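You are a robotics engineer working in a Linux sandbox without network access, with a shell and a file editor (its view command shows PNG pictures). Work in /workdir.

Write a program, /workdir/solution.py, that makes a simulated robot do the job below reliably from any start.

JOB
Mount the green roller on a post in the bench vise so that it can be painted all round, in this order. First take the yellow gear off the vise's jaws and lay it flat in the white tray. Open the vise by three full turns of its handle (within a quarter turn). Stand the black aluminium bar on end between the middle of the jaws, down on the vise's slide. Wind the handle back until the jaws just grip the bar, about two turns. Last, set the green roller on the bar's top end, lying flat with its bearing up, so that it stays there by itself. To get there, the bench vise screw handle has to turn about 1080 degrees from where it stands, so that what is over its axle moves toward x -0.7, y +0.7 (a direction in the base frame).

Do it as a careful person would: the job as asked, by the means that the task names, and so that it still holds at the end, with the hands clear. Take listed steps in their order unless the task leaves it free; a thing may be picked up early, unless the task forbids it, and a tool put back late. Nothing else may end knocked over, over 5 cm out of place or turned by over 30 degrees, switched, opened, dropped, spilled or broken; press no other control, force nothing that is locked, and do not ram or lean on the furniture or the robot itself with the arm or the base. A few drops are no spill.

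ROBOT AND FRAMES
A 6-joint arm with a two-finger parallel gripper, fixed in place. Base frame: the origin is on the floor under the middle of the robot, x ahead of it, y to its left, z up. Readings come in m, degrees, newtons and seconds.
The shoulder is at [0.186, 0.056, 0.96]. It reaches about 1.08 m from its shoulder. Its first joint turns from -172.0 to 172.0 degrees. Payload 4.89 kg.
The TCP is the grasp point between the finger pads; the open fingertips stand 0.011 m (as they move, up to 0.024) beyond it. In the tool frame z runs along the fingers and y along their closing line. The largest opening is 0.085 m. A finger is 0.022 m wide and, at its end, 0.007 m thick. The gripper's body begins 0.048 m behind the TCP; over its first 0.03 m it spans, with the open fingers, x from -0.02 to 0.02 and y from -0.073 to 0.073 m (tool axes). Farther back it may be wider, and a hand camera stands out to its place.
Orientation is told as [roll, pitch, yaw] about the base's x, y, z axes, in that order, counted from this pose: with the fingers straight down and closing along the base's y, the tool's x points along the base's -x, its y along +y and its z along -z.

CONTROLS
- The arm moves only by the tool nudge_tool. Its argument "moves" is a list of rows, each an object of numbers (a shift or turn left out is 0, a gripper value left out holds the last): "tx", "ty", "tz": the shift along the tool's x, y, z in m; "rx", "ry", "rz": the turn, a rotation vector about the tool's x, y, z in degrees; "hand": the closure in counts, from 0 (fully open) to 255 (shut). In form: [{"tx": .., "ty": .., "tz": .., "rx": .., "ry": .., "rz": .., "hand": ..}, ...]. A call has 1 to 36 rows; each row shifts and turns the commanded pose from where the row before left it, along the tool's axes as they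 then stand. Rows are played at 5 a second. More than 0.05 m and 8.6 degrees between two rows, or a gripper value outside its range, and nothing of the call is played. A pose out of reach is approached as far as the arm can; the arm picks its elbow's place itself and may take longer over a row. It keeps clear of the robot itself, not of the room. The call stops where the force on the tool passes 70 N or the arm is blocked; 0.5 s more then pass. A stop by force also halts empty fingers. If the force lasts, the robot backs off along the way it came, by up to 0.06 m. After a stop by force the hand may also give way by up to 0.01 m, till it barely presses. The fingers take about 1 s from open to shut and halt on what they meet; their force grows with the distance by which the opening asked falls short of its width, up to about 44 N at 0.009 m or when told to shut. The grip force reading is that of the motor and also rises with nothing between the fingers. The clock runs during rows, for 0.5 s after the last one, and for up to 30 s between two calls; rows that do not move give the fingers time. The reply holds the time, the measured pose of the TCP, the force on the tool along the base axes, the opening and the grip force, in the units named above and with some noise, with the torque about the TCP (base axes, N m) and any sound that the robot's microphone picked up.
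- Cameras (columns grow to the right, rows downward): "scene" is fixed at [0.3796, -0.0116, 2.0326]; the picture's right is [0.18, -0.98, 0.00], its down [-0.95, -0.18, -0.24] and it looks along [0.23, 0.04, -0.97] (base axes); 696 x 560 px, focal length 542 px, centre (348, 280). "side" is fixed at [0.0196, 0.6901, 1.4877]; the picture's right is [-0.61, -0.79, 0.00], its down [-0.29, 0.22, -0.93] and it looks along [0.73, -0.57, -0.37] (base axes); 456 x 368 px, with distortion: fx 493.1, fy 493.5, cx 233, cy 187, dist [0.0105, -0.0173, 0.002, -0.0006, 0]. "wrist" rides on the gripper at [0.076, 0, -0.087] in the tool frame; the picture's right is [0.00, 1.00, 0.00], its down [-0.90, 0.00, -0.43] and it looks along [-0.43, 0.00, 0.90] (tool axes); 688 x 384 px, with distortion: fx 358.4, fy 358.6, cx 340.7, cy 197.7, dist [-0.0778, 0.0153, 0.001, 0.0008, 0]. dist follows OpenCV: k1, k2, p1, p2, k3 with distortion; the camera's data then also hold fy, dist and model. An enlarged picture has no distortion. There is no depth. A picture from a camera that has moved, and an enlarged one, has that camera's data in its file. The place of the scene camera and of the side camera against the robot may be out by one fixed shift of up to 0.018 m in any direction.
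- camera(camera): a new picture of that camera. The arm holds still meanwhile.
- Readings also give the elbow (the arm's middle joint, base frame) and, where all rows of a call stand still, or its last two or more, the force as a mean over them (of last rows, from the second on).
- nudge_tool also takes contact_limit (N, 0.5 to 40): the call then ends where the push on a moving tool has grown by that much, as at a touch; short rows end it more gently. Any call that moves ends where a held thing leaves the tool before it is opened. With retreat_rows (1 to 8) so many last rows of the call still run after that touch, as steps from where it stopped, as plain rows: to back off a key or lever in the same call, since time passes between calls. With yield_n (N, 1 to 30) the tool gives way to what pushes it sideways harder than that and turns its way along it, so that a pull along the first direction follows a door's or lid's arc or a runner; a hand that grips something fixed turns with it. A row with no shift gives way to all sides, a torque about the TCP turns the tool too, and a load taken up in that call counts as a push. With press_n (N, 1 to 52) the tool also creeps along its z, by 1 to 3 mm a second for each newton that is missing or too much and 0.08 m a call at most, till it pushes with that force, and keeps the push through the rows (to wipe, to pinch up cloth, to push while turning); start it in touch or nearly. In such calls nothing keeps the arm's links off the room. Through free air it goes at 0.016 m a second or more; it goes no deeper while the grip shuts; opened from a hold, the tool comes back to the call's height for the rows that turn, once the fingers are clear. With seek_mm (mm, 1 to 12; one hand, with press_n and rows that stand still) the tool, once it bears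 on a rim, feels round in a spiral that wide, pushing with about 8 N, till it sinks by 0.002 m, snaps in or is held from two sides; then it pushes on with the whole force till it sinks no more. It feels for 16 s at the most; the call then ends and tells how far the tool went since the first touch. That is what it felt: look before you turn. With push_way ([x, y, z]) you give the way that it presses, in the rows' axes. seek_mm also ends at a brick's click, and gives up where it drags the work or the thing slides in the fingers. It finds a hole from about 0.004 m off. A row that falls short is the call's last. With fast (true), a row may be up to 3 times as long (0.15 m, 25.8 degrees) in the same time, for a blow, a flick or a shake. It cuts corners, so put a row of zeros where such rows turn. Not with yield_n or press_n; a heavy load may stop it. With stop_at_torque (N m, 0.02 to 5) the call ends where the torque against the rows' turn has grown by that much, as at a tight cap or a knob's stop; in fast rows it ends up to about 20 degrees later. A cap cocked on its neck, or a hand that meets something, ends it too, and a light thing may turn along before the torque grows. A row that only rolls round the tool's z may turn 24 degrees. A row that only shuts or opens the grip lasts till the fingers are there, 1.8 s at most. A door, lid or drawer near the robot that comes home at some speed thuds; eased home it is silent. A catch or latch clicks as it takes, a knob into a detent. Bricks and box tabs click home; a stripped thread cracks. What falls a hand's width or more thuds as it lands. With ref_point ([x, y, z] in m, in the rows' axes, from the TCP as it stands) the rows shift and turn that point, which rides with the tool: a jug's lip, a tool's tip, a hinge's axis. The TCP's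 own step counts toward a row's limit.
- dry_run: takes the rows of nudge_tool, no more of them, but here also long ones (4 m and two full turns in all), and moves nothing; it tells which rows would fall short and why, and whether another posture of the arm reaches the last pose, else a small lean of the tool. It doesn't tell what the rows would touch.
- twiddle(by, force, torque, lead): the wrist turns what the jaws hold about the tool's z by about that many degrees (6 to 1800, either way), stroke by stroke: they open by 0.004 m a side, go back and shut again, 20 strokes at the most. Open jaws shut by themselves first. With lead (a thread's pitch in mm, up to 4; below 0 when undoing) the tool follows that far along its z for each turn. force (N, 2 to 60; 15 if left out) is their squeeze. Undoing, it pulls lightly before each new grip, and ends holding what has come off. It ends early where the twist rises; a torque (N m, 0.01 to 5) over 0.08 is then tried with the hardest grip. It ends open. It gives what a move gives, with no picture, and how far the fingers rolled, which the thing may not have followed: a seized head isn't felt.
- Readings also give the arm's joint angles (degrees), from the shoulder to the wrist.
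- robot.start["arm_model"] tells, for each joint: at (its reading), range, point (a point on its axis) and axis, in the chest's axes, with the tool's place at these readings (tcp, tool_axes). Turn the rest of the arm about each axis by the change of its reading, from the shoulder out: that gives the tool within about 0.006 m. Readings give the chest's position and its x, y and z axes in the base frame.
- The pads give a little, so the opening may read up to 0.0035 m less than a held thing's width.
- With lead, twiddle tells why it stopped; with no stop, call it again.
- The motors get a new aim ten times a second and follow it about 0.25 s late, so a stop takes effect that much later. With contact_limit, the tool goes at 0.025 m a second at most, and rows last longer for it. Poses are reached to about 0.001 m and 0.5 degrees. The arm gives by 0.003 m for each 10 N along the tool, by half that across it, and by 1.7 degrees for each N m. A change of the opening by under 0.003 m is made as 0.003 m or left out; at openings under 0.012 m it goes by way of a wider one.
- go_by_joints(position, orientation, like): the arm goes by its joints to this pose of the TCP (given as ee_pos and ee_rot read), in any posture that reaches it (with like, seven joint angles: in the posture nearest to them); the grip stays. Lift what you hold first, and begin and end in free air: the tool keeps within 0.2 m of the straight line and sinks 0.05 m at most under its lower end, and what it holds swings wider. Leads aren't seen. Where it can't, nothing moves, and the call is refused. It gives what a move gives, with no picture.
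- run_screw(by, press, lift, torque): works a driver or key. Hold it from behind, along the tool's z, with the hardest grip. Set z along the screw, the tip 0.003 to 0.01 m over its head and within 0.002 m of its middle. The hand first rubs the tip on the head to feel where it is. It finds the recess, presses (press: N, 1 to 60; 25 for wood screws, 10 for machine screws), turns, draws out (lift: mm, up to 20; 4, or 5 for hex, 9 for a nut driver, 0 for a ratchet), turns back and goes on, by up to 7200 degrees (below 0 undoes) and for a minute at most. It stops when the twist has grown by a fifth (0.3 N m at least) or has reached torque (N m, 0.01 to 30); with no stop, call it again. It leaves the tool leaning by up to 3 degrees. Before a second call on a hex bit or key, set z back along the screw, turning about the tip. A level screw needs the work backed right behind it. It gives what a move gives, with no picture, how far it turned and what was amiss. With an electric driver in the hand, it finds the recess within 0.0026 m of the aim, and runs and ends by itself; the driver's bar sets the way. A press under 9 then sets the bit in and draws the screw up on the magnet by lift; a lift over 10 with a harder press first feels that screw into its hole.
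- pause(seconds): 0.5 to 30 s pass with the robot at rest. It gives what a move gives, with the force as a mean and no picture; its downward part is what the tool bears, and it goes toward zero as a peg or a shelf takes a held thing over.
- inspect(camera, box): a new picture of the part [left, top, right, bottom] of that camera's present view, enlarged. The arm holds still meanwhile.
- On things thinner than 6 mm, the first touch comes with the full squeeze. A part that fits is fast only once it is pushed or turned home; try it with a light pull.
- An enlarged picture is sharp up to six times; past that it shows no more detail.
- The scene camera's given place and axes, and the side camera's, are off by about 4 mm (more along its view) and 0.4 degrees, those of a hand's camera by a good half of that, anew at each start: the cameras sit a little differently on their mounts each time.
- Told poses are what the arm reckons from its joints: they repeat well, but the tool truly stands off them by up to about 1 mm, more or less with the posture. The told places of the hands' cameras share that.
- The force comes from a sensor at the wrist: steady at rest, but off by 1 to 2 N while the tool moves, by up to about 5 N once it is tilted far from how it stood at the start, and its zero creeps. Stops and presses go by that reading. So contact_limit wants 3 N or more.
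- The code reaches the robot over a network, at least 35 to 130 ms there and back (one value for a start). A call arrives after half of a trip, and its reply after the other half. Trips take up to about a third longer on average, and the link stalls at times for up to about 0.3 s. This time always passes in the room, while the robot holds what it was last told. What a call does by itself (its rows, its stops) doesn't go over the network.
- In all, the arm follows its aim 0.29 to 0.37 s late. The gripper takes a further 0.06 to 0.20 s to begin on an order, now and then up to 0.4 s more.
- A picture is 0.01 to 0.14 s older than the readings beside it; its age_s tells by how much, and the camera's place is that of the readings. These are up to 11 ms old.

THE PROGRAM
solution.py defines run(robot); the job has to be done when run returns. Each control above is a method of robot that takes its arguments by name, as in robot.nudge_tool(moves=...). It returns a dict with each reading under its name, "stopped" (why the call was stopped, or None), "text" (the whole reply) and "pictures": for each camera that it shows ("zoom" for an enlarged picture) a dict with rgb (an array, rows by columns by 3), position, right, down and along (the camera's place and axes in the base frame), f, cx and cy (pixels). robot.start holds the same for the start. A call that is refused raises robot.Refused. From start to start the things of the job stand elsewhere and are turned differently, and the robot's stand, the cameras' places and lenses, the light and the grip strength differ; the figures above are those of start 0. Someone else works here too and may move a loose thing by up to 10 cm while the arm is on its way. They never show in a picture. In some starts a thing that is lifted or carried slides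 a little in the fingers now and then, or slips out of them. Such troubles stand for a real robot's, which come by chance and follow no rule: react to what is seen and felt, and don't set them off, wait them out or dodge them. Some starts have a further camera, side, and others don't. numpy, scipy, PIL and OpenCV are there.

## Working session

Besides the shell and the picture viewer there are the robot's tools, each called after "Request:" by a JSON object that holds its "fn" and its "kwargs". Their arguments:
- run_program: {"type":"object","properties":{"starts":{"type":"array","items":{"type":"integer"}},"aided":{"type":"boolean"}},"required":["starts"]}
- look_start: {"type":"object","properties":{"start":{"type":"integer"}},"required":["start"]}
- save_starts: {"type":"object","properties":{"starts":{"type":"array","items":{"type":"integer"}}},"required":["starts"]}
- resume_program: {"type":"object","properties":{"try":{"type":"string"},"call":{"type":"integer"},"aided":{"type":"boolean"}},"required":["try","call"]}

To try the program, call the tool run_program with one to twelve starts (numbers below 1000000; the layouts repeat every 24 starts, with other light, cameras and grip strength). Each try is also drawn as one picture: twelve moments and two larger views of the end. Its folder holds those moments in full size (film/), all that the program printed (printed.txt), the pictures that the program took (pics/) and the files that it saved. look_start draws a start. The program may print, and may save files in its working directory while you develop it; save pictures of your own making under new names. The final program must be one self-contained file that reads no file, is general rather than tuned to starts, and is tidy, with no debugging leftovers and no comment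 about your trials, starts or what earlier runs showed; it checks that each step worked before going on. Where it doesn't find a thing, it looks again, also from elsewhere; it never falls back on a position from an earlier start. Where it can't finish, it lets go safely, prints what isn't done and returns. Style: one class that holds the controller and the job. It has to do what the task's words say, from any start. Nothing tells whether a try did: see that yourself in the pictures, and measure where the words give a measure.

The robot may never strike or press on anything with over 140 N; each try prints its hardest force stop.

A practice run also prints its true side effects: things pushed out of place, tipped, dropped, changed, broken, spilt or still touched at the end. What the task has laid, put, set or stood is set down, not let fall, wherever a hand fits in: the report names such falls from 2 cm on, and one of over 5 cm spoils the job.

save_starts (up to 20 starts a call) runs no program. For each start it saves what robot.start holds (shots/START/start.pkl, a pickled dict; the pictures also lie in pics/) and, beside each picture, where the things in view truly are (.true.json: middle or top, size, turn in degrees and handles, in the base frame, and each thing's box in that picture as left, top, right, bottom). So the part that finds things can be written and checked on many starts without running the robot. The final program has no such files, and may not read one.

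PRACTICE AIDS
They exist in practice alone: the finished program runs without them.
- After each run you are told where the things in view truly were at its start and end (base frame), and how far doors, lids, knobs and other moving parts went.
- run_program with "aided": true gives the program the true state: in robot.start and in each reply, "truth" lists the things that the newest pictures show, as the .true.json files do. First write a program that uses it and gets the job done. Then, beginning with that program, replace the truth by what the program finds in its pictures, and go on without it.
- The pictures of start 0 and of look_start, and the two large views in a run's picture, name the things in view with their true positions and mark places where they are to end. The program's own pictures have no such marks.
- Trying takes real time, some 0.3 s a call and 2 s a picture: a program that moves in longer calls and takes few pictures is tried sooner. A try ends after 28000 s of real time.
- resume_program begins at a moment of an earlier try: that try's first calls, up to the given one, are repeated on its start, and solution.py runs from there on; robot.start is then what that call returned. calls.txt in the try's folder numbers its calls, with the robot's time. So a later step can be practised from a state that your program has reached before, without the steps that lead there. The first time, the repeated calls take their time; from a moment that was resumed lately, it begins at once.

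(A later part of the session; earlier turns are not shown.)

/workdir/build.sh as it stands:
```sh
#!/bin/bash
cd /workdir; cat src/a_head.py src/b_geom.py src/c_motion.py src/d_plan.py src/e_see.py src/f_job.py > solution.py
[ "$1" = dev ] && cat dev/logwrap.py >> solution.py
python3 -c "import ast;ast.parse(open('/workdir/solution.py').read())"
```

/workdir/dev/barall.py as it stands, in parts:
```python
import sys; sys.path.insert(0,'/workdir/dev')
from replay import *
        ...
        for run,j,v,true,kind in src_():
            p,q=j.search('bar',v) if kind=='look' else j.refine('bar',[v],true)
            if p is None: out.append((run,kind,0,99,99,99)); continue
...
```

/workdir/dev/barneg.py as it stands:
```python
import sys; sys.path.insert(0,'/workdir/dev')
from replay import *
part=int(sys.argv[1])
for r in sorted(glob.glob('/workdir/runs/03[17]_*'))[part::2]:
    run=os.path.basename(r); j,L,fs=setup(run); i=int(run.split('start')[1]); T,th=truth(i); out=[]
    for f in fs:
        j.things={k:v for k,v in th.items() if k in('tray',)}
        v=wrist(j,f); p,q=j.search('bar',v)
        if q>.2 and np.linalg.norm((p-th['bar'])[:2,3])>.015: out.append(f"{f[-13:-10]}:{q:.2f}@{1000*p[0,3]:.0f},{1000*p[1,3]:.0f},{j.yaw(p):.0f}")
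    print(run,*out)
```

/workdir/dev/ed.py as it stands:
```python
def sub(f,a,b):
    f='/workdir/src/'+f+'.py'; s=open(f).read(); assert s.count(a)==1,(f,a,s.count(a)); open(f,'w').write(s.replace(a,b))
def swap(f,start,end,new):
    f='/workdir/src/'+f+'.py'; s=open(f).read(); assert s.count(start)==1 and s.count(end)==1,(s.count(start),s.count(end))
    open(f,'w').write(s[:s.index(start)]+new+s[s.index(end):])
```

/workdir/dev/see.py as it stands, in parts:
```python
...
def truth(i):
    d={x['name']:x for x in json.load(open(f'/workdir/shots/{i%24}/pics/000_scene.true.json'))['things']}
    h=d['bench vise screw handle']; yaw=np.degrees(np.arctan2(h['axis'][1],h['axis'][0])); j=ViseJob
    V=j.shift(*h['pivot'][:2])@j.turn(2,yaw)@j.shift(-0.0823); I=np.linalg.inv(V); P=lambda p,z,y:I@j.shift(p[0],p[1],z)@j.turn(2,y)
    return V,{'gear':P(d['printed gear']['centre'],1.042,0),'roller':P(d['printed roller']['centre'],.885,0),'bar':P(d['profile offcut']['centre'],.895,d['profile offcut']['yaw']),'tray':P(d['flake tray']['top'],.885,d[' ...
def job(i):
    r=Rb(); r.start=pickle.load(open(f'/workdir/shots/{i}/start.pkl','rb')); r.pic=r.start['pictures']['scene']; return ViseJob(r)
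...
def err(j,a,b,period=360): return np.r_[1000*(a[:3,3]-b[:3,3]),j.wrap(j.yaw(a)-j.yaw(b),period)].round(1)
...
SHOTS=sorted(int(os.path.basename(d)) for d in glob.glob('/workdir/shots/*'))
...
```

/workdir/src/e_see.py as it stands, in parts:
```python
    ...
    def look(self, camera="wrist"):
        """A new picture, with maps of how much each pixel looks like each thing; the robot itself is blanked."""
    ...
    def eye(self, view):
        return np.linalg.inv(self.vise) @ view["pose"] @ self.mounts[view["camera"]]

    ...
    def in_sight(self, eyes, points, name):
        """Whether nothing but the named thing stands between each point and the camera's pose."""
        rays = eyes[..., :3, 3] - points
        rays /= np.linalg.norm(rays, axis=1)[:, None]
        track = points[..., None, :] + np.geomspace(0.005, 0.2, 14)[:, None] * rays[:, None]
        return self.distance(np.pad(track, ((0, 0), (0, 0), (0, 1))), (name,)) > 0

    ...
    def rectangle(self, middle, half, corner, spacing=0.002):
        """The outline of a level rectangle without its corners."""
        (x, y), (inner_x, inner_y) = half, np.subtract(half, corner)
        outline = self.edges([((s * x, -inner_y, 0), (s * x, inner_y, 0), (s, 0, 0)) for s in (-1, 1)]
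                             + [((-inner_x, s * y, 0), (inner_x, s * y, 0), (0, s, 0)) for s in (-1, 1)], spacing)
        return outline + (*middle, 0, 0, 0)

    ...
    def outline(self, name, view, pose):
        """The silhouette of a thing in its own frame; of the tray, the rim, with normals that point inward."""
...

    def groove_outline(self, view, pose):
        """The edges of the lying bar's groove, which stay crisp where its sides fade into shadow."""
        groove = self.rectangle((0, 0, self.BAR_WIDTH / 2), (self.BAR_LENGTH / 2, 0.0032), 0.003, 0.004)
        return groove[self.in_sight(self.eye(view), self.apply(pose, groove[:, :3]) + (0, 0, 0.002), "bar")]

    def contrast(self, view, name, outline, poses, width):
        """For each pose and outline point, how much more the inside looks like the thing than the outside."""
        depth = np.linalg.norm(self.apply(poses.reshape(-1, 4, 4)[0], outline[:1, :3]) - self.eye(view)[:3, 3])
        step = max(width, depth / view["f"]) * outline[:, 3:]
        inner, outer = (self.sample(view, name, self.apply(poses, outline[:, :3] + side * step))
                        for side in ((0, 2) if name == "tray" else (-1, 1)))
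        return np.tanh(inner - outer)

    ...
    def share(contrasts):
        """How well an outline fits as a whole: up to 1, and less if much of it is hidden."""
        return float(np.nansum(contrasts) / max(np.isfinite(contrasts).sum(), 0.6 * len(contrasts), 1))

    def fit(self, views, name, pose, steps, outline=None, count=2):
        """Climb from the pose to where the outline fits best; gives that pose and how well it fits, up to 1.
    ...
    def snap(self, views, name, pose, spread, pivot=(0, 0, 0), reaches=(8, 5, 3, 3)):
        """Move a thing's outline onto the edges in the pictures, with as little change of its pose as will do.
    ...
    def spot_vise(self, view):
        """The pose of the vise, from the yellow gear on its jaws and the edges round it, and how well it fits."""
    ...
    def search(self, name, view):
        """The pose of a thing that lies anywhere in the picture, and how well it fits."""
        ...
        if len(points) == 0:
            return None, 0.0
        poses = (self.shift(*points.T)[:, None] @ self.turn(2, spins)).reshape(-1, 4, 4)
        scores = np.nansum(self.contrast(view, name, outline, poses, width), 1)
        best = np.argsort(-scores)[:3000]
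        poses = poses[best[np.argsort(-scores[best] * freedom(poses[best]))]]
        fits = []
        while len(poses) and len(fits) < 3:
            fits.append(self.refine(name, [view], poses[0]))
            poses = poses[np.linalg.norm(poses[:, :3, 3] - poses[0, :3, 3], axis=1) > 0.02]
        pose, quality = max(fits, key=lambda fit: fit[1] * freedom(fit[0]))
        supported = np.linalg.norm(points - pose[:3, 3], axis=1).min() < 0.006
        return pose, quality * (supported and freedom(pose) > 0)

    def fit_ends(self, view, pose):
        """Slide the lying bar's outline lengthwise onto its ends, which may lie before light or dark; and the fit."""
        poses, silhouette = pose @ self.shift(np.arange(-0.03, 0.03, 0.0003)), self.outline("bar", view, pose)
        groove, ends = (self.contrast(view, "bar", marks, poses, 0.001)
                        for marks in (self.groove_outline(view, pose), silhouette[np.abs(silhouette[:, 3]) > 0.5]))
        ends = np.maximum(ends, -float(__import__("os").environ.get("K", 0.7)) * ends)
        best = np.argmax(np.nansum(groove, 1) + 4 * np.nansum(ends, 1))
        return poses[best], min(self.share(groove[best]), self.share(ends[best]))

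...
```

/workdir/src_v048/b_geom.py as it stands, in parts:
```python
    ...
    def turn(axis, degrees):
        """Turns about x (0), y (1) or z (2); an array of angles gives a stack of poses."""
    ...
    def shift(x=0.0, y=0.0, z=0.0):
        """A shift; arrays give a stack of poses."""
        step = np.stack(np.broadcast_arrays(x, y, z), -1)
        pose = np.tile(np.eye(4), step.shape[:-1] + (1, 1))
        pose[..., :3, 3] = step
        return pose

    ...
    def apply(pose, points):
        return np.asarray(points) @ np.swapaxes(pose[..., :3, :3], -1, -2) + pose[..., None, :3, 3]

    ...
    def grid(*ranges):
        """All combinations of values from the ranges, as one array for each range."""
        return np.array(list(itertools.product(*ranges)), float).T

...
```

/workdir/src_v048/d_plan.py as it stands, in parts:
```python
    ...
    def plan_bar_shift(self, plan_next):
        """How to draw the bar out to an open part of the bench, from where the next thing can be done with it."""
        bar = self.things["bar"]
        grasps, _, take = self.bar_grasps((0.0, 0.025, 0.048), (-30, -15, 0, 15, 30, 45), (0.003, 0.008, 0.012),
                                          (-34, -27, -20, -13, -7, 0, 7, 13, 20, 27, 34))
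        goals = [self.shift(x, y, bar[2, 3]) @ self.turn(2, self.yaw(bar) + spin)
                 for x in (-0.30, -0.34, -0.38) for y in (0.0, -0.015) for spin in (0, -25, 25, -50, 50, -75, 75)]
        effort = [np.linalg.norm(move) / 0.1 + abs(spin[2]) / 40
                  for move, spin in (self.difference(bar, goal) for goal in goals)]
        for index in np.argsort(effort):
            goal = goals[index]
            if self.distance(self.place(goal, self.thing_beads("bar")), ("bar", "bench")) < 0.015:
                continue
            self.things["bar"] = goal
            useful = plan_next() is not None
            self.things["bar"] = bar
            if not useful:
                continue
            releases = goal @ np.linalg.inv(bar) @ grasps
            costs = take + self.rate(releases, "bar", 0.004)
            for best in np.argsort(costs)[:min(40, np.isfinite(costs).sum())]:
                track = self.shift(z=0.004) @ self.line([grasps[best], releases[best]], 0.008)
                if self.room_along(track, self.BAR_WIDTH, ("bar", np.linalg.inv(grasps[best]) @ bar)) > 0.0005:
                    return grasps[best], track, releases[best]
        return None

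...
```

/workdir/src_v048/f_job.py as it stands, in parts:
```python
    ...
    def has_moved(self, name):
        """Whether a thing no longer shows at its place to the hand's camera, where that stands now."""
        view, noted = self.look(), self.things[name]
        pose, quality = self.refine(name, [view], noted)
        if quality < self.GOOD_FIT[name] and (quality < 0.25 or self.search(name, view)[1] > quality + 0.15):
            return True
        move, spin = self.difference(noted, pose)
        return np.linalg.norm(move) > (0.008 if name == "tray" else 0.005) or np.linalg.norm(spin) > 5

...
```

```bash
cd /workdir && cat > /tmp/e1.py <<'EOF'
import sys; sys.path.insert(0,'/workdir/dev')
from ed import *
swap('e_see','    def groove_outline(self, view, pose):','    def contrast(self','')
s=open('/workdir/src/e_see.py').read()
s=s[:s.index('    def fit_ends(self')]+'''    def fit_bar(self, view, pose, moves):
        """The best of the lying bar's poses that the moves lead to, and how well it fits.

        Its groove and its ends stay crisp where its sides fade into shadow; an end may lie before light or dark.
        """
        groove = self.rectangle((0, 0, self.BAR_WIDTH / 2), (self.BAR_LENGTH / 2, 0.0032), 0.003, 0.004)
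        groove = groove[self.in_sight(self.eye(view), self.apply(pose, groove[:, :3]) + (0, 0, 0.002), "bar")]
        silhouette, poses = self.outline("bar", view, pose), pose @ moves
        groove = self.contrast(view, "bar", groove, poses, 0.001)
        ends = self.contrast(view, "bar", silhouette[np.abs(silhouette[:, 3]) > 0.5], poses, 0.001)
        ends = np.maximum(ends, -float(__import__("os").environ.get("K", 0.7)) * ends)
        best = np.argmax(np.nansum(groove, 1) + 4 * np.nansum(ends, 1))
        return poses[best], min(self.share(groove[best]), self.share(ends[best]))

    def refine(self, name, view, pose):
        steps = np.array([0.002, 0.002, 0, 0, 0, 2.0 * (name in ("bar", "tray"))])
        pose, quality = self.fit([view], name, pose, steps)
        if name == "bar":
            aside, spin = self.grid(np.arange(-24, 25) * 0.0005, np.arange(-24, 25) * 0.5)
            along, across = self.shift(np.arange(-100, 101) * 0.0003), self.shift(y=aside) @ self.turn(2, spin)
            for moves in (along, across, along, across):
                pose, quality = self.fit_bar(view, pose, moves)
            pose = self.snap([view], name, pose, steps / 2, reaches=(2, 2))
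        return pose, quality
'''
open('/workdir/src/e_see.py','w').write(s)
sub('e_see','self.refine(name, [view], poses[0])','self.refine(name, view, poses[0])')
sub('f_job','self.refine(name, [view], noted)','self.refine(name, view, noted)')
EOF
python3 /tmp/e1.py; sed -i "s/j.refine('bar',\[v\],true)/j.refine('bar',v,true)/" dev/barall.py; (K=0.7 python3 dev/barall.py /tmp/k7.pkl > /tmp/k7.txt &  K=1 python3 dev/barall.py /tmp/k10.pkl > /tmp/k10.txt; wait); cat /tmp/k7.txt /tmp/k10.txt
```

```text
look 224 accepted good 216 accepted bad 4 rejected 4 q pct [0.6  0.71 0.81] rms [0.72 0.64 0.48]
above 22 accepted good 18 accepted bad 2 rejected 2 q pct [0.4  0.63 0.72] rms [1.04 0.93 0.5 ]
048_19 look [ 0.27 -0.86 -0.41  0.26]
048_19 look [ 0.45 -1.67 -0.41  0.29]
048_19 look [ 0.38 -0.62 -0.08  0.16]
048_19 look [ 0.42 -1.55 -0.28  0.2 ]
048_19 look [ 0.45 -0.85 -0.08  0.16]
048_19 look [ 0.   27.64 -0.85  0.3 ]
032_start113 look [ 0.79 -0.24  2.63 -0.49]
033_start106 look [ 0.45  0.63 -0.27 -0.53]
033_start113 look [ 0.69  0.49  2.65 -1.09]
033_start113 look [ 0.5  -0.58 22.02  0.16]
033_start113 look [ 0.63  0.05  2.69 -0.92]
033_start113 look [ 0.07 35.57 66.98 30.55]
034_start1 above [ 0.63 -3.14 -0.86 -0.48]
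034_start106 above [ 0.    0.33  9.03 11.85]
034_start113 above [ 0.4  -0.24  0.8  -0.65]
034_start113 above [ 0.46  0.94  1.76 -1.25]
034_start113 above [ 0.55  3.71  2.11 -0.94]
look 224 accepted good 218 accepted bad 4 rejected 2 q pct [0.62 0.74 0.82] rms [0.72 0.65 0.48]
above 22 accepted good 17 accepted bad 3 rejected 2 q pct [0.41 0.65 0.72] rms [1.03 0.95 0.51]
048_19 look [ 0.33 -0.86 -0.41  0.26]
048_19 look [ 0.43 -1.38 -0.99  0.27]
032_start113 look [ 0.79 -0.24  2.63 -0.49]
033_start106 look [ 0.48  0.64 -0.28 -0.53]
033_start113 look [ 0.69  0.49  2.65 -1.09]
033_start113 look [ 0.53 -0.89  2.82 -1.3 ]
033_start113 look [ 0.62 -0.01  2.68 -0.85]
033_start113 look [   0.   -126.91  -93.9    47.08]
033_start23 look [ 0.5   0.48 -0.42  0.35]
034_start1 above [ 0.63 -3.14 -0.86 -0.48]
034_start1 above [ 0.66 -5.83  0.31  0.25]
034_start106 above [ 0.    0.33  9.03 11.85]
034_start113 above [ 0.4  -0.24  0.8  -0.65]
034_start113 above [ 0.55  3.71  2.11 -0.94]
```

```bash
cd /workdir && cat > /tmp/e1.py <<'EOF'
import sys; sys.path.insert(0,'/workdir/dev')
from ed import *
sub('e_see','''        ends = self.contrast(view, "bar", silhouette[np.abs(silhouette[:, 3]) > 0.5], poses, 0.001)
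        ends = np.maximum(ends, -float(__import__("os").environ.get("K", 0.7)) * ends)
''','''        ends = np.abs(self.contrast(view, "bar", silhouette[np.abs(silhouette[:, 3]) > 0.5], poses, 0.001))
''')
EOF
python3 /tmp/e1.py; cat > /tmp/sc.py <<'EOF'
import sys; sys.path.insert(0,'/workdir/dev')
from see import *
for i in SHOTS:
    j=job(i); V,th=truth(i); v=j.look('scene'); j.vise,q=j.spot_vise(v); j.things={'gear':th['gear']}
    p,q=j.search('bar',v); print(i,round(q,2),None if p is None else err(j,p,th['bar'],180),end=' | ')
EOF
python3 /tmp/sc.py; echo; (timeout 500 python3 dev/barneg.py 0 > /tmp/n0.txt & timeout 500 python3 dev/barneg.py 1 > /tmp/n1.txt; wait); cat /tmp/n0.txt /tmp/n1.txt | cut -c1-400
```

```text
0 0.59 [-1.3 -0.6  0.  -0.1] | 1 0.62 [-0.5 -0.3  0.  -0.1] | 2 0.64 [-0.8  0.7  0.  -0.3] | 3 0.68 [-2.5 -0.3  0.   0.6] | 4 0.59 [  0.1 -11.7   0.   -1. ] | 5 0.56 [ 1.2 -0.5  0.   0.5] | 6 0.74 [-3.2  0.1  0.   0.3] | 7 0.57 [-1.7 -0.7  0.   0.2] | 8 0.63 [-3.7  0.5  0.   0.5] | 9 0.56 [-4.5  2.3  0.  -0.1] | 10 0.72 [-4.6  0.2  0.   0.7] | 11 0.57 [-1.7 -0.5  0.   0.7] | 12 0.47 [-1.3  0.   0.  -0.4] | 13 0.56 [-2.3  1.5  0.  -1.3] | 14 0.71 [-1.7  1.9  0.   0.1] | 15 0.8 [-1.5  0.3  0.   0.6] | 16 0.65 [-2.   1.1  0.  -0.4] | 17 0.69 [-1.1  0.3  0.  -0.3] | 18 0.59 [-2.5  1.6  0.  -1. ] | 19 0.75 [-0.9 -0.1  0.  -0.3] | 20 0.75 [-2.7  0.3  0.   0.2] | 21 0.6 [-1.7 -0.8  0.   0.5] | 22 0.59 [-0.6 -0.6  0.   0.2] | 23 0.75 [-1.2  1.2  0.  -0.3] | 24 0.56 [-4.3 -1.1  0.   0. ] | 25 0.65 [-0.3 -0.8  0.  -0.2] | 26 0.68 [-0.1  1.   0.  -0.6] | 27 0.7 [-2.4  0.2  0.   0.4] | 28 0.31 [-0.6  2.4  0.  -3.4] | 29 0.56 [-0.5 -0.9  0.   0.9] | 30 0.79 [ 0.6 -0.2  0.   0.4] | 31 0.61 [-0.8 -0.1  0.  -0.1] | 32 0.59 [-2.1  0.7  0.   0.7] | 33 0.36 [-3.2  2.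   0.   0.2] | 43 0.76 [ 0.5 -1.   0.   0.1] | 67 0.71 [-1.1 -0.9  0.   0. ] | 1003 0.8 [-2.8 -1.2  0.  -0.3] | 1004 0.66 [-1.8 -0.9  0.   1.1] | 1005 0.84 [-1.8  1.2  0.  -0.4] | 1006 0.82 [-1.9  1.9  0.  -0.1] | 1007 0.55 [-1.4 -0.1  0.   0. ] | 1008 0.76 [-1.6  2.2  0.  -0.3] | 1009 0.4 [-1.8 -2.7  0.   0.7] | 1010 0.48 [-1.6  1.1  0.  -0.9] | 
031_start113 026:0.20@-813,59,-1 039:0.27@-189,-51,173 114:0.57@-604,78,1 132:0.39@-200,-55,-1
031_start126 009:0.27@46,231,12
031_start128 025:0.72@-625,72,-0 034:0.49@-603,73,0 035:0.43@-603,73,0 058:0.28@-606,49,1 066:0.27@-256,8,152 084:0.94@-300,-1,6 088:0.83@-300,-1,6
037_start135
037_start142 111:0.36@-477,139,100 117:0.86@18,113,90 167:0.26@-72,68,-1
037_start144 027:0.29@-607,-9,165 115:0.35@-484,124,106
037_start146 004:0.31@-236,-11,-10 009:0.43@-259,-7,-9 028:0.37@-785,76,-0 037:0.41@-791,77,-0 038:0.39@-791,76,0 126:0.23@-150,-52,112
031_start123 012:0.45@-609,76,0 116:0.51@-604,77,-0
031_start127 020:0.31@38,75,13 037:0.24@-689,79,1 062:0.60@-291,20,164 065:0.83@-292,20,164 068:0.94@-292,21,164 071:0.83@-292,21,164 120:0.34@-486,119,106 135:0.24@33,179,-1
031_start129 037:0.42@-755,74,0 064:0.55@-358,-24,165 067:0.87@-359,-24,165 069:0.92@-359,-25,165 073:0.83@-359,-24,165
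037_start141 055:0.30@-196,-54,171 110:0.35@-500,120,113 139:0.25@-69,68,1
037_start143 012:0.36@-603,74,0 104:0.24@-216,-40,11 110:0.36@-476,142,99 116:0.83@19,109,89
037_start145 074:0.95@-300,-0,138 079:0.83@-300,-0,138
037_start147 012:0.43@-610,77,-0 019:0.45@38,197,68
```

```bash
cd /workdir && diff <(cat src_v048/e_see.py) src/e_see.py | head -90; mkdir -p /tmp/old && sed "s#/workdir/src/#/workdir/src_v048/#" dev/see.py > /tmp/old/see.py && sed "s#/workdir/dev#/tmp/old#" dev/replay.py > /tmp/old/replay.py && sed "s#/workdir/dev#/tmp/old#" dev/barneg.py > /tmp/old/barneg.py && (timeout 500 python3 /tmp/old/barneg.py 0 > /tmp/o0.txt & timeout 500 python3 /tmp/old/barneg.py 1 > /tmp/o1.txt; wait); cat /tmp/o0.txt /tmp/o1.txt | cut -c1-300
```

```text
133,141d132
<     def bar_marks(self, view, pose):
<         """The lying bar's groove, and its ends against the bench: they stay crisp where its sides fade into shadow."""
<         groove = self.rectangle((0, 0, self.BAR_WIDTH / 2), (self.BAR_LENGTH / 2, 0.0032), 0.003, 0.004)
<         groove = groove[self.in_sight(self.eye(view), self.apply(pose, groove[:, :3]) + (0, 0, 0.002), "bar")]
<         silhouette, eye = self.outline("bar", view, pose), self.eye(view)[:3, 3]
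<         rays = self.apply(pose, silhouette[:, :3]) - eye
<         over_bench = eye[1] + rays[:, 1] * (self.BENCH_Z - eye[2]) / rays[:, 2] > self.BENCH_EDGE + 0.003
<         return groove, np.tile(silhouette[over_bench & (np.abs(silhouette[:, 3]) > 0.5)], (4, 1))
< 
150,153c141,144
<     def agreement(self, views, name, outlines, pose, width):
<         """How well the outlines, one for each view, fit at the pose: up to 1, and less if much is hidden."""
<         found = np.concatenate([self.contrast(view, name, edges, pose, width) for view, edges in zip(views, outlines)])
<         return float(np.nansum(found) / max(np.isfinite(found).sum(), 0.6 * len(found), 1))
---
>     @staticmethod
>     def share(contrasts):
>         """How well an outline fits as a whole: up to 1, and less if much of it is hidden."""
>         return float(np.nansum(contrasts) / max(np.isfinite(contrasts).sum(), 0.6 * len(contrasts), 1))
169c160,161
<         return pose, self.agreement(views, name, outlines, pose, first_width)
---
>         found = [self.contrast(view, name, edges, pose, first_width) for view, edges in zip(views, outlines)]
>         return pose, self.share(np.concatenate(found))
345c337
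<             fits.append(self.refine(name, [view], poses[0]))
---
>             fits.append(self.refine(name, view, poses[0]))
351c343,356
<     def refine(self, name, views, pose):
---
>     def fit_bar(self, view, pose, moves):
>         """The best of the lying bar's poses that the moves lead to, and how well it fits.
> 
>         Its groove and its ends stay crisp where its sides fade into shadow; an end may lie before light or dark.
>         """
>         groove = self.rectangle((0, 0, self.BAR_WIDTH / 2), (self.BAR_LENGTH / 2, 0.0032), 0.003, 0.004)
>         groove = groove[self.in_sight(self.eye(view), self.apply(pose, groove[:, :3]) + (0, 0, 0.002), "bar")]
>         silhouette, poses = self.outline("bar", view, pose), pose @ moves
>         groove = self.contrast(view, "bar", groove, poses, 0.001)
>         ends = np.abs(self.contrast(view, "bar", silhouette[np.abs(silhouette[:, 3]) > 0.5], poses, 0.001))
>         best = np.argmax(np.nansum(groove, 1) + 4 * np.nansum(ends, 1))
>         return poses[best], min(self.share(groove[best]), self.share(ends[best]))
> 
>     def refine(self, name, view, pose):
353c358
<         pose, quality = self.fit(views, name, pose, steps)
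---
>         pose, quality = self.fit([view], name, pose, steps)
355,360c360,364
<             along, across = ((0.0006, 0, 0, 0, 0, 0), 50), ((0, 0.0006, 0, 0, 0, 0.6), 22)
<             for fine, count in (along, across, along):
<                 marks = self.bar_marks(views[0], pose)
<                 pose = self.fit(views, name, pose, fine, np.vstack(marks), count)[0]
<             quality = min(self.agreement(views, name, [outline], pose, 0.001) for outline in marks)
<             pose = self.snap(views, name, pose, steps / 2, reaches=(2, 2))
---
>             aside, spin = self.grid(np.arange(-24, 25) * 0.0005, np.arange(-24, 25) * 0.5)
>             along, across = self.shift(np.arange(-100, 101) * 0.0003), self.shift(y=aside) @ self.turn(2, spin)
>             for moves in (along, across, along, across):
>                 pose, quality = self.fit_bar(view, pose, moves)
>             pose = self.snap([view], name, pose, steps / 2, reaches=(2, 2))
031_start113 012:0.28@-630,71,0 132:0.23@-233,4,-165
031_start126 012:0.36@-640,41,164
031_start128 034:0.34@-629,72,0 035:0.29@-629,72,0 058:0.26@-601,50,1 084:0.94@-300,-1,-174 088:0.83@-300,-1,6
037_start135 007:0.49@-286,-44,38 037:0.38@-234,-23,37
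037_start142 111:0.35@-476,139,99 117:0.86@18,113,90 176:0.32@-476,156,157
037_start144 115:0.33@-484,124,105
037_start146 004:0.25@-237,-5,4 009:0.44@-259,-7,-9 012:0.41@-664,37,148 028:0.40@-670,39,148
031_start123 012:0.38@-607,76,1
031_start127 009:0.27@-302,-50,173 062:0.56@-291,20,164 065:0.84@-292,20,164 068:0.94@-292,21,164 071:0.83@-292,21,164 120:0.30@-486,119,106
031_start129 012:0.27@-623,54,-0 064:0.65@-358,-24,165 067:0.90@-359,-24,165 069:0.89@-359,-25,165 073:0.69@-358,-25,165
037_start141 110:0.27@-499,120,113 139:0.21@-61,67,-3
037_start143 035:0.22@-607,50,0 036:0.22@-606,50,-1 110:0.34@-476,141,99
037_start145 019:0.27@-40,143,90 074:0.94@-300,-0,138 079:0.65@-300,-0,138
037_start147
```

```bash
cd /workdir && cat > /tmp/e1.py <<'EOF'
import sys; sys.path.insert(0,'/workdir/dev')
from ed import *
sub('d_plan','''("bar", "bench")) < 0.015:''','''("bar", "bench")) < 0.02:''')
EOF
python3 /tmp/e1.py; ./build.sh dev; awk 'length>120' src/*.py
```

```text
(no output)
```

Request:
{"fn": "run_program", "kwargs": {"starts": [19,43]}}

```text
start 19: the program ran to its end; ended at 358 s after 163 calls; force stops 0; side effects: flake tray was pushed out of place; picture: runs/049_start19/film.png
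truly, at the start (base frame, m): printed gear middle [0.27, -0.8, 1.051], turned -180.0 degrees; flake tray top [0.964, -0.796, 0.889], turned -65.0 degrees; bench vise screw handle middle [0.187, -0.795, 0.927], turned to 360.0 degrees (shut -1080.0, open 5400.0); profile offcut middle [0.635, -0.776, 0.895], turned -139.0 degrees; printed roller middle [0.76, -0.8, 0.893], turned -180.0 degrees
truly, at the end (base frame, m): printed gear middle [0.775, -0.789, 0.898], turned -164.0 degrees; flake tray top [0.775, -0.789, 0.889], turned -50.0 degrees; bench vise screw handle middle [0.187, -0.795, 0.927], turned to 360.0 degrees (shut -1080.0, open 5400.0); profile offcut middle [0.612, -0.787, 0.895], turned -105.0 degrees; bench vise jaws top [0.267, -0.795, 0.977], turned -180.0 degrees; printed roller middle [0.523, -0.785, 0.893], turned 150.0 degrees; second printed roller bearing middle [0.523, -0.785, 0.904], slid to 0.0 (shut 0.0, open 0.006); test cube middle [0.515, -0.975, 0.973], turned -170.0 degrees; flake tray middle [0.775, -0.789, 0.905], turned -50.0 degrees; green-trim printer bed middle [0.515, -1.005, 0.954], slid to -0.0 (shut -0.02, open 0.12); green-trim printer print head middle [0.545, -1.034, 1.103], slid to 0.0 (shut -0.08, open 0.14); bench vise jaw middle [0.294, -0.795, 0.965], slid to 0.004 (shut -0.012, open 0.06); green-trim printer gantry middle [0.566, -1.056, 1.1], slid to -0.0 (shut -0.09, open 0.095); green-trim printer feed tube middle [0.643, -0.993, 1.244]; green-trim printer head cable middle [0.594, -1.129, 1.102]; green-trim printer heat button middle [0.529, -1.067, 1.296], slid to -0.0 (shut 0.0, open 0.003)
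truly, parts that move: bench vise screw handle turns from -1080 (shut) to 5400 (open) degrees: 360 at the start, 360 to 360 on the way, 360 at the end; bench vise jaw slides from -12 (shut) to 60 (open) mm: 4 at the start, 4 to 4 on the way, 4 at the end; green-trim printer print button slides from 0 (shut) to 3 (open) mm: -0 at the start, -0 to -0 on the way, -0 at the end; green-trim printer home button slides from 0 (shut) to 3 (open) mm: -0 at the start, -0 to -0 on the way, -0 at the end; green-trim printer print head slides from -80 (shut) to 140 (open) mm: 0 at the start, 0 to 0 on the way, 0 at the end; green-trim printer unload button slides from 0 (shut) to 3 (open) mm: -0 at the start, -0 to -0 on the way, -0 at the end; green-trim printer load button slides from 0 (shut) to 3 (open) mm: -0 at the start, -0 to -0 on the way, -0 at the end; green-trim printer heat button slides from 0 (shut) to 3 (open) mm: -0 at the start, -0 to -0 on the way, -0 at the end
Stopped: the arm cannot bring the bar from where it lies to its place. Not done: lay the gear in the tray; open the vise by three turns; stand the bar between the jaws; wind the jaws onto the bar; set the roller on the bar.

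start 43: the program ran to its end; ended at 296 s after 139 calls; force stops 0; side effects: flake tray was pushed out of place; picture: runs/049_start43/film.png
truly, at the start (base frame, m): printed gear middle [0.27, -0.8, 1.051], turned 180.0 degrees; flake tray top [0.964, -0.796, 0.889], turned -65.0 degrees; bench vise screw handle middle [0.186, -0.795, 0.927], turned to 360.0 degrees (shut -1080.0, open 5400.0); profile offcut middle [0.635, -0.776, 0.895], turned -139.0 degrees; bench vise jaws top [0.267, -0.795, 0.977], turned 180.0 degrees; printed roller middle [0.76, -0.8, 0.893], turned 180.0 degrees
truly, at the end (base frame, m): printed gear middle [0.782, -0.79, 0.898], turned -164.0 degrees; flake tray top [0.781, -0.789, 0.889], turned -46.0 degrees; bench vise screw handle middle [0.186, -0.795, 0.927], turned to 360.0 degrees (shut -1080.0, open 5400.0); profile offcut middle [0.613, -0.788, 0.895], turned -121.0 degrees; bench vise jaws top [0.267, -0.795, 0.977], turned 180.0 degrees; printed roller middle [0.524, -0.786, 0.893], turned 150.0 degrees; second printed roller bearing middle [0.524, -0.786, 0.904], slid to 0.0 (shut 0.0, open 0.006); test cube middle [0.515, -0.975, 0.973], turned -170.0 degrees; green-trim printer bed middle [0.515, -1.005, 0.954], slid to -0.0 (shut -0.02, open 0.12); flake tray middle [0.781, -0.789, 0.905], turned -46.0 degrees; green-trim printer print head middle [0.545, -1.034, 1.103], slid to 0.0 (shut -0.08, open 0.14); bench vise jaw middle [0.294, -0.795, 0.965], slid to 0.004 (shut -0.012, open 0.06); green-trim printer gantry middle [0.565, -1.056, 1.1], slid to -0.0 (shut -0.09, open 0.095); green-trim printer feed tube middle [0.643, -0.993, 1.244]; green-trim printer head cable middle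 [0.593, -1.129, 1.102]; green-trim printer heat button middle [0.529, -1.067, 1.296], slid to -0.0 (shut 0.0, open 0.003)
truly, parts that move: bench vise screw handle turns from -1080 (shut) to 5400 (open) degrees: 360 at the start, 360 to 360 on the way, 360 at the end; bench vise jaw slides from -12 (shut) to 60 (open) mm: 4 at the start, 4 to 4 on the way, 4 at the end; green-trim printer print button slides from 0 (shut) to 3 (open) mm: -0 at the start, -0 to -0 on the way, -0 at the end; green-trim printer home button slides from 0 (shut) to 3 (open) mm: -0 at the start, -0 to -0 on the way, -0 at the end; green-trim printer print head slides from -80 (shut) to 140 (open) mm: 0 at the start, 0 to 0 on the way, 0 at the end; green-trim printer unload button slides from 0 (shut) to 3 (open) mm: -0 at the start, -0 to -0 on the way, -0 at the end; green-trim printer load button slides from 0 (shut) to 3 (open) mm: -0 at the start, -0 to -0 on the way, -0 at the end; green-trim printer bed slides from -20 (shut) to 120 (open) mm: -0 at the start, -0 to -0 on the way, -0 at the end
Stopped: the arm cannot bring the bar from where it lies to its place. Not done: lay the gear in the tray; open the vise by three turns; stand the bar between the jaws; wind the jaws onto the bar; set the roller on the bar.
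```

```bash
cd /workdir && for r in 049_start19 049_start43; do echo $r; cut -c1-190 runs/$r/log.txt | grep -E 'find (tray|bar)|plan_stroke.*\(P|plan_bar_shift|deliver|take |lower|has_slid|lost' | uniq | tail -42; done
```

```text
049_start19
     #48 [104] take bar fn -> (arr(5, 4, 4), P[-392.5  -65.1  912.2] y61 t24.8) grip [44.2 -2.4 31.7] load P[-362.1  -20.   896.2] y41 t0.4 gap 0.0201 43.0N (2.6s)
       #52 [111] lower P[-392.5  -65.1  912.2] y61 t24.8 0.018 -> True dz 1.1 (0.0s)
     #54 [114] deliver -> False  (0.0s)
     #58 [125] find tray -> P[-688.9   -0.9  885. ] y26 t0.0  (1.1s)
     #60 [128] find bar -> P[-378.2  -15.3  895. ] y68 t0.0  (0.5s)
     #60 [128] plan_stroke P[-444.3   -1.3  885. ] y26 t0.0 -> (P[-402.1  -73.9  908.4] y68 t60.0, arr(29, 4, 4), arr(25, 4, 4))  (0.1s)
       #62 [130] find bar -> P[-378.2  -15.4  895. ] y68 t0.0  (0.5s)
       #62 [130] plan_stroke P[-444.3   -1.3  885. ] y26 t0.0 -> (P[-402.1  -74.   908.4] y68 t60.0, arr(29, 4, 4), arr(25, 4, 4))  (0.1s)
     #68 [146] take bar fn -> (arr(29, 4, 4), arr(25, 4, 4)) grip [20.   0.  61.4] load P[-377.6  -15.2  894.8] y68 t0.5 gap 0.0201 43.0N (0.8s)
       #77 [174] lower P[-460.   -73.2  908.4] y90 t60.0 0.018 -> True dz 0.5 (0.0s)
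     #79 [177] deliver -> False  (0.0s)
     #82 [183] find tray -> P[-599.6   -2.1  885. ] y36 t0.0  (1.4s)
     #84 [186] find bar -> P[-459.4  -10.4  895. ] y90 t0.0  (0.5s)
       #86 [188] find bar -> P[-459.2  -10.4  895. ] y90 t0.0  (0.6s)
         #86 [188] plan_stroke P[-444.3   -1.3  885. ] y26 t0.0 -> (P[-352.1  -74.3  905.5] y-65 t70.0, arr(30, 4, 4), arr(25, 4, 4))  (0.1s)
       #86 [188] plan_bar_shift fn -> (P[-455.8  -64.3  913.9] y-94 t30.7, arr(13, 4, 4), P[-354.2  -62.4  913.9] y-69 t30.7)  (0.3s)
       #94 [205] find bar -> P[-420.7   37.   895. ] y90 t0.0  (1.0s)
         #94 [205] plan_stroke P[-444.3   -1.3  885. ] y26 t0.0 -> (P[-352.4  -59.5  905.5] y-65 t70.0, arr(30, 4, 4), arr(26, 4, 4))  (0.1s)
       #94 [205] plan_bar_shift fn -> (P[-417.6  -16.9  913.9] y-94 t30.7, arr(9, 4, 4), P[-354.4  -47.6  913.9] y-69 t30.7)  (0.2s)
     #99 [216] take bar fn -> (arr(9, 4, 4), P[-354.4  -47.6  913.9] y-69 t30.7) grip [-37.1   0.9  43.5] load P[-420.7   37.1  895.2] y90 t0.3 gap 0.0201 42.2N (2.5s)
       #102 [222] lower P[-354.4  -47.6  913.9] y-69 t30.7 0.018 -> True dz 0.0 (0.0s)
     #104 [225] deliver -> False  (0.0s)
     #107 [232] find tray -> P[-598.8   -2.7  885. ] y38 t0.0  (1.1s)
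     #109 [236] find bar -> P[-378.4   -0.7  895. ] y115 t0.0  (0.5s)
     #109 [236] plan_stroke P[-444.3   -1.3  885. ] y26 t0.0 -> (P[-350.5  -60.   905.5] y-65 t70.0, arr(30, 4, 4), arr(25, 4, 4))  (0.1s)
       #111 [238] find bar -> P[-378.    -0.6  895. ] y115 t0.0  (0.6s)
       #111 [238] plan_stroke P[-444.3   -1.3  885. ] y26 t0.0 -> (P[-350.1  -59.9  905.5] y-65 t70.0, arr(30, 4, 4), arr(26, 4, 4))  (0.1s)
       #117 [253] find bar -> P[-378.1   -0.7  895. ] y115 t0.0  (0.6s)
       #117 [253] plan_stroke P[-444.3   -1.3  885. ] y26 t0.0 -> (P[-350.2  -59.9  905.5] y-65 t70.0, arr(30, 4, 4), arr(26, 4, 4))  (0.1s)
     #121 [265] take bar fn -> (arr(30, 4, 4), arr(26, 4, 4)) grip [-12.6   0.   65.2] load P[-378.    -0.3  895. ] y115 t0.2 gap 0.0201 43.3N (1.5s)
       #130 [293] lower P[-357.   -73.3  905.5] y-105 t70.0 0.018 -> True dz 0.1 (0.0s)
     #132 [296] deliver -> False  (0.0s)
     #135 [304] find tray -> P[-502.1   -6.6  885. ] y41 t0.0  (1.1s)
 #143 [326] take gear fn -> (arr(29, 4, 4), P[-494.7  -12.4  922.5] y142 t46.0, True) grip [-17.6  -0.   30. ] load P[   3.1    5.4 1041.8] y-53 t0.1 gap 0.0177 42.8N (0.5s)
   #148 [338] lower P[-494.7  -12.4  922.5] y142 t46.0 0.018 -> True dz -0.1 (0.0s)
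 #150 [341] deliver -> True  (0.1s)
   #156 [346] find tray -> P[-502.1   -7.4  885. ] y41 t0.0  (0.9s)
   #158 [348] find bar -> P[-339.1   -9.5  895. ] y75 t0.0  (0.5s)
     #160 [350] find bar -> P[-339.1   -9.2  895. ] y75 t0.0  (0.5s)
     #160 [350] plan_bar_shift fn -> None  (1.5s)
     #162 [353] find bar -> P[-339.6   -9.5  895. ] y75 t0.0  (0.5s)
     #162 [353] plan_bar_shift fn -> None  (1.6s)
049_start43
   #21 [56] take roller fn -> (arr(14, 4, 4), P[-252.4  -18.9  907.4] y75 t56.0) grip [-13.4   0.   20.2] load P[-486.8    1.7  886.1] y-75 t0.2 gap 0.0484 33.4N (0.5s)
     #26 [64] lower P[-252.4  -18.9  907.4] y75 t56.0 0.018 -> True dz 7.6 (0.0s)
   #28 [68] deliver -> False  (0.0s)
     #35 [75] find tray -> P[-690.7   -4.1  885. ] y25 t0.0  (1.3s)
     #37 [79] find bar -> P[-361.6  -21.3  895. ] y41 t0.0  (0.5s)
       #39 [80] find bar -> P[-361.7  -21.5  895. ] y41 t0.0  (0.5s)
         #39 [80] plan_stroke P[-494.5   -4.   885. ] y26 t0.0 -> (P[-405.5  -72.9  908.4] y66 t60.0, arr(29, 4, 4), arr(24, 4, 4))  (0.3s)
       #39 [80] plan_bar_shift fn -> (P[-394.1  -61.7  912.2] y36 t24.8, arr(5, 4, 4), P[-392.4  -65.2  912.2] y61 t24.8)  (0.6s)
       #45 [90] find bar -> P[-361.8  -21.2  895. ] y41 t0.0  (0.5s)
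         #45 [90] plan_stroke P[-494.5   -4.   885. ] y26 t0.0 -> (P[-405.5  -72.9  908.4] y66 t60.0, arr(29, 4, 4), arr(24, 4, 4))  (0.3s)
       #45 [90] plan_bar_shift fn -> (P[-394.3  -61.4  912.2] y36 t24.8, arr(5, 4, 4), P[-392.4  -65.2  912.2] y61 t24.8)  (0.6s)
     #49 [101] take bar fn -> (arr(5, 4, 4), P[-392.4  -65.2  912.2] y61 t24.8) grip [44.2 -2.4 31.7] load P[-361.5  -21.5  895.7] y41 t0.1 gap 0.0200 33.6N (2.9s)
       #52 [106] lower P[-392.4  -65.2  912.2] y61 t24.8 0.018 -> True dz 0.5 (0.0s)
     #54 [109] deliver -> False  (0.0s)
     #58 [120] find tray -> P[-689.7   -4.   885. ] y26 t0.0  (1.0s)
     #60 [124] find bar -> P[-378.2  -15.2  895. ] y67 t0.0  (0.5s)
     #60 [124] plan_stroke P[-494.5   -4.   885. ] y26 t0.0 -> (P[-403.1  -73.3  908.4] y67 t60.0, arr(29, 4, 4), arr(24, 4, 4))  (0.1s)
       #62 [126] find bar -> P[-378.1  -15.3  895. ] y67 t0.0  (0.5s)
       #62 [126] plan_stroke P[-494.5   -4.   885. ] y26 t0.0 -> (P[-403.   -73.4  908.4] y67 t60.0, arr(29, 4, 4), arr(25, 4, 4))  (0.1s)
     #68 [143] take bar fn -> (arr(29, 4, 4), arr(25, 4, 4)) grip [20.  -0.  61.4] load P[-378.5  -15.   894.5] y67 t0.4 gap 0.0200 33.3N (0.8s)
       #77 [172] lower P[-460.   -73.2  908.4] y90 t60.0 0.018 -> True dz -0.9 (0.0s)
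     #79 [175] deliver -> False  (0.0s)
     #82 [181] find tray -> P[-601.8   -6.7  885. ] y37 t0.0  (1.4s)
     #84 [184] find bar -> P[-460.5   -8.5  895. ] y90 t0.0  (0.5s)
     #84 [184] plan_stroke P[-494.5   -4.   885. ] y26 t0.0 -> (P[-460.3  -71.7  908.4] y90 t60.0, arr(30, 4, 4), arr(26, 4, 4))  (0.1s)
       #86 [186] find bar -> P[-460.5   -8.6  895. ] y90 t0.0  (0.6s)
       #86 [186] plan_stroke P[-494.5   -4.   885. ] y26 t0.0 -> (P[-460.3  -71.8  908.4] y90 t60.0, arr(30, 4, 4), arr(26, 4, 4))  (0.1s)
       #92 [194] find bar -> P[-460.4   -7.8  895. ] y90 t0.0  (0.6s)
       #92 [194] plan_stroke P[-494.5   -4.   885. ] y26 t0.0 -> (P[-460.2  -71.   908.4] y90 t60.0, arr(30, 4, 4), arr(26, 4, 4))  (0.1s)
     #96 [202] take bar fn -> (arr(30, 4, 4), arr(26, 4, 4)) grip [20.  -0.  61.4] load P[-459.7   -7.3  894.1] y90 t0.2 gap 0.0200 33.9N (1.5s)
       #106 [232] lower P[-371.6  -64.7  908.4] y60 t60.0 0.018 -> True dz -0.4 (0.0s)
     #108 [235] deliver -> False  (0.0s)
     #111 [241] find tray -> P[-507.8   -9.2  885. ] y44 t0.0  (1.2s)
 #119 [262] take gear fn -> (arr(29, 4, 4), P[-500.4  -14.9  922.5] y142 t46.0, True) grip [-17.6  -0.   30. ] load P[   3.3    4.6 1041.8] y-53 t0.3 gap 0.0176 34.0N (0.6s)
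   #124 [275] lower P[-500.4  -14.9  922.5] y142 t46.0 0.018 -> True dz 0.0 (0.0s)
 #126 [278] deliver -> True  (0.1s)
   #132 [283] find tray -> P[-507.6   -9.3  885. ] y44 t0.0  (0.8s)
   #134 [286] find bar -> P[-339.7   -9.2  895. ] y60 t0.0  (0.5s)
     #136 [288] find bar -> P[-339.7   -9.5  895. ] y60 t0.0  (0.5s)
     #136 [288] plan_bar_shift fn -> None  (1.8s)
     #138 [291] find bar -> P[-339.9   -9.3  895. ] y60 t0.0  (0.5s)
     #138 [291] plan_bar_shift fn -> None  (1.7s)
```

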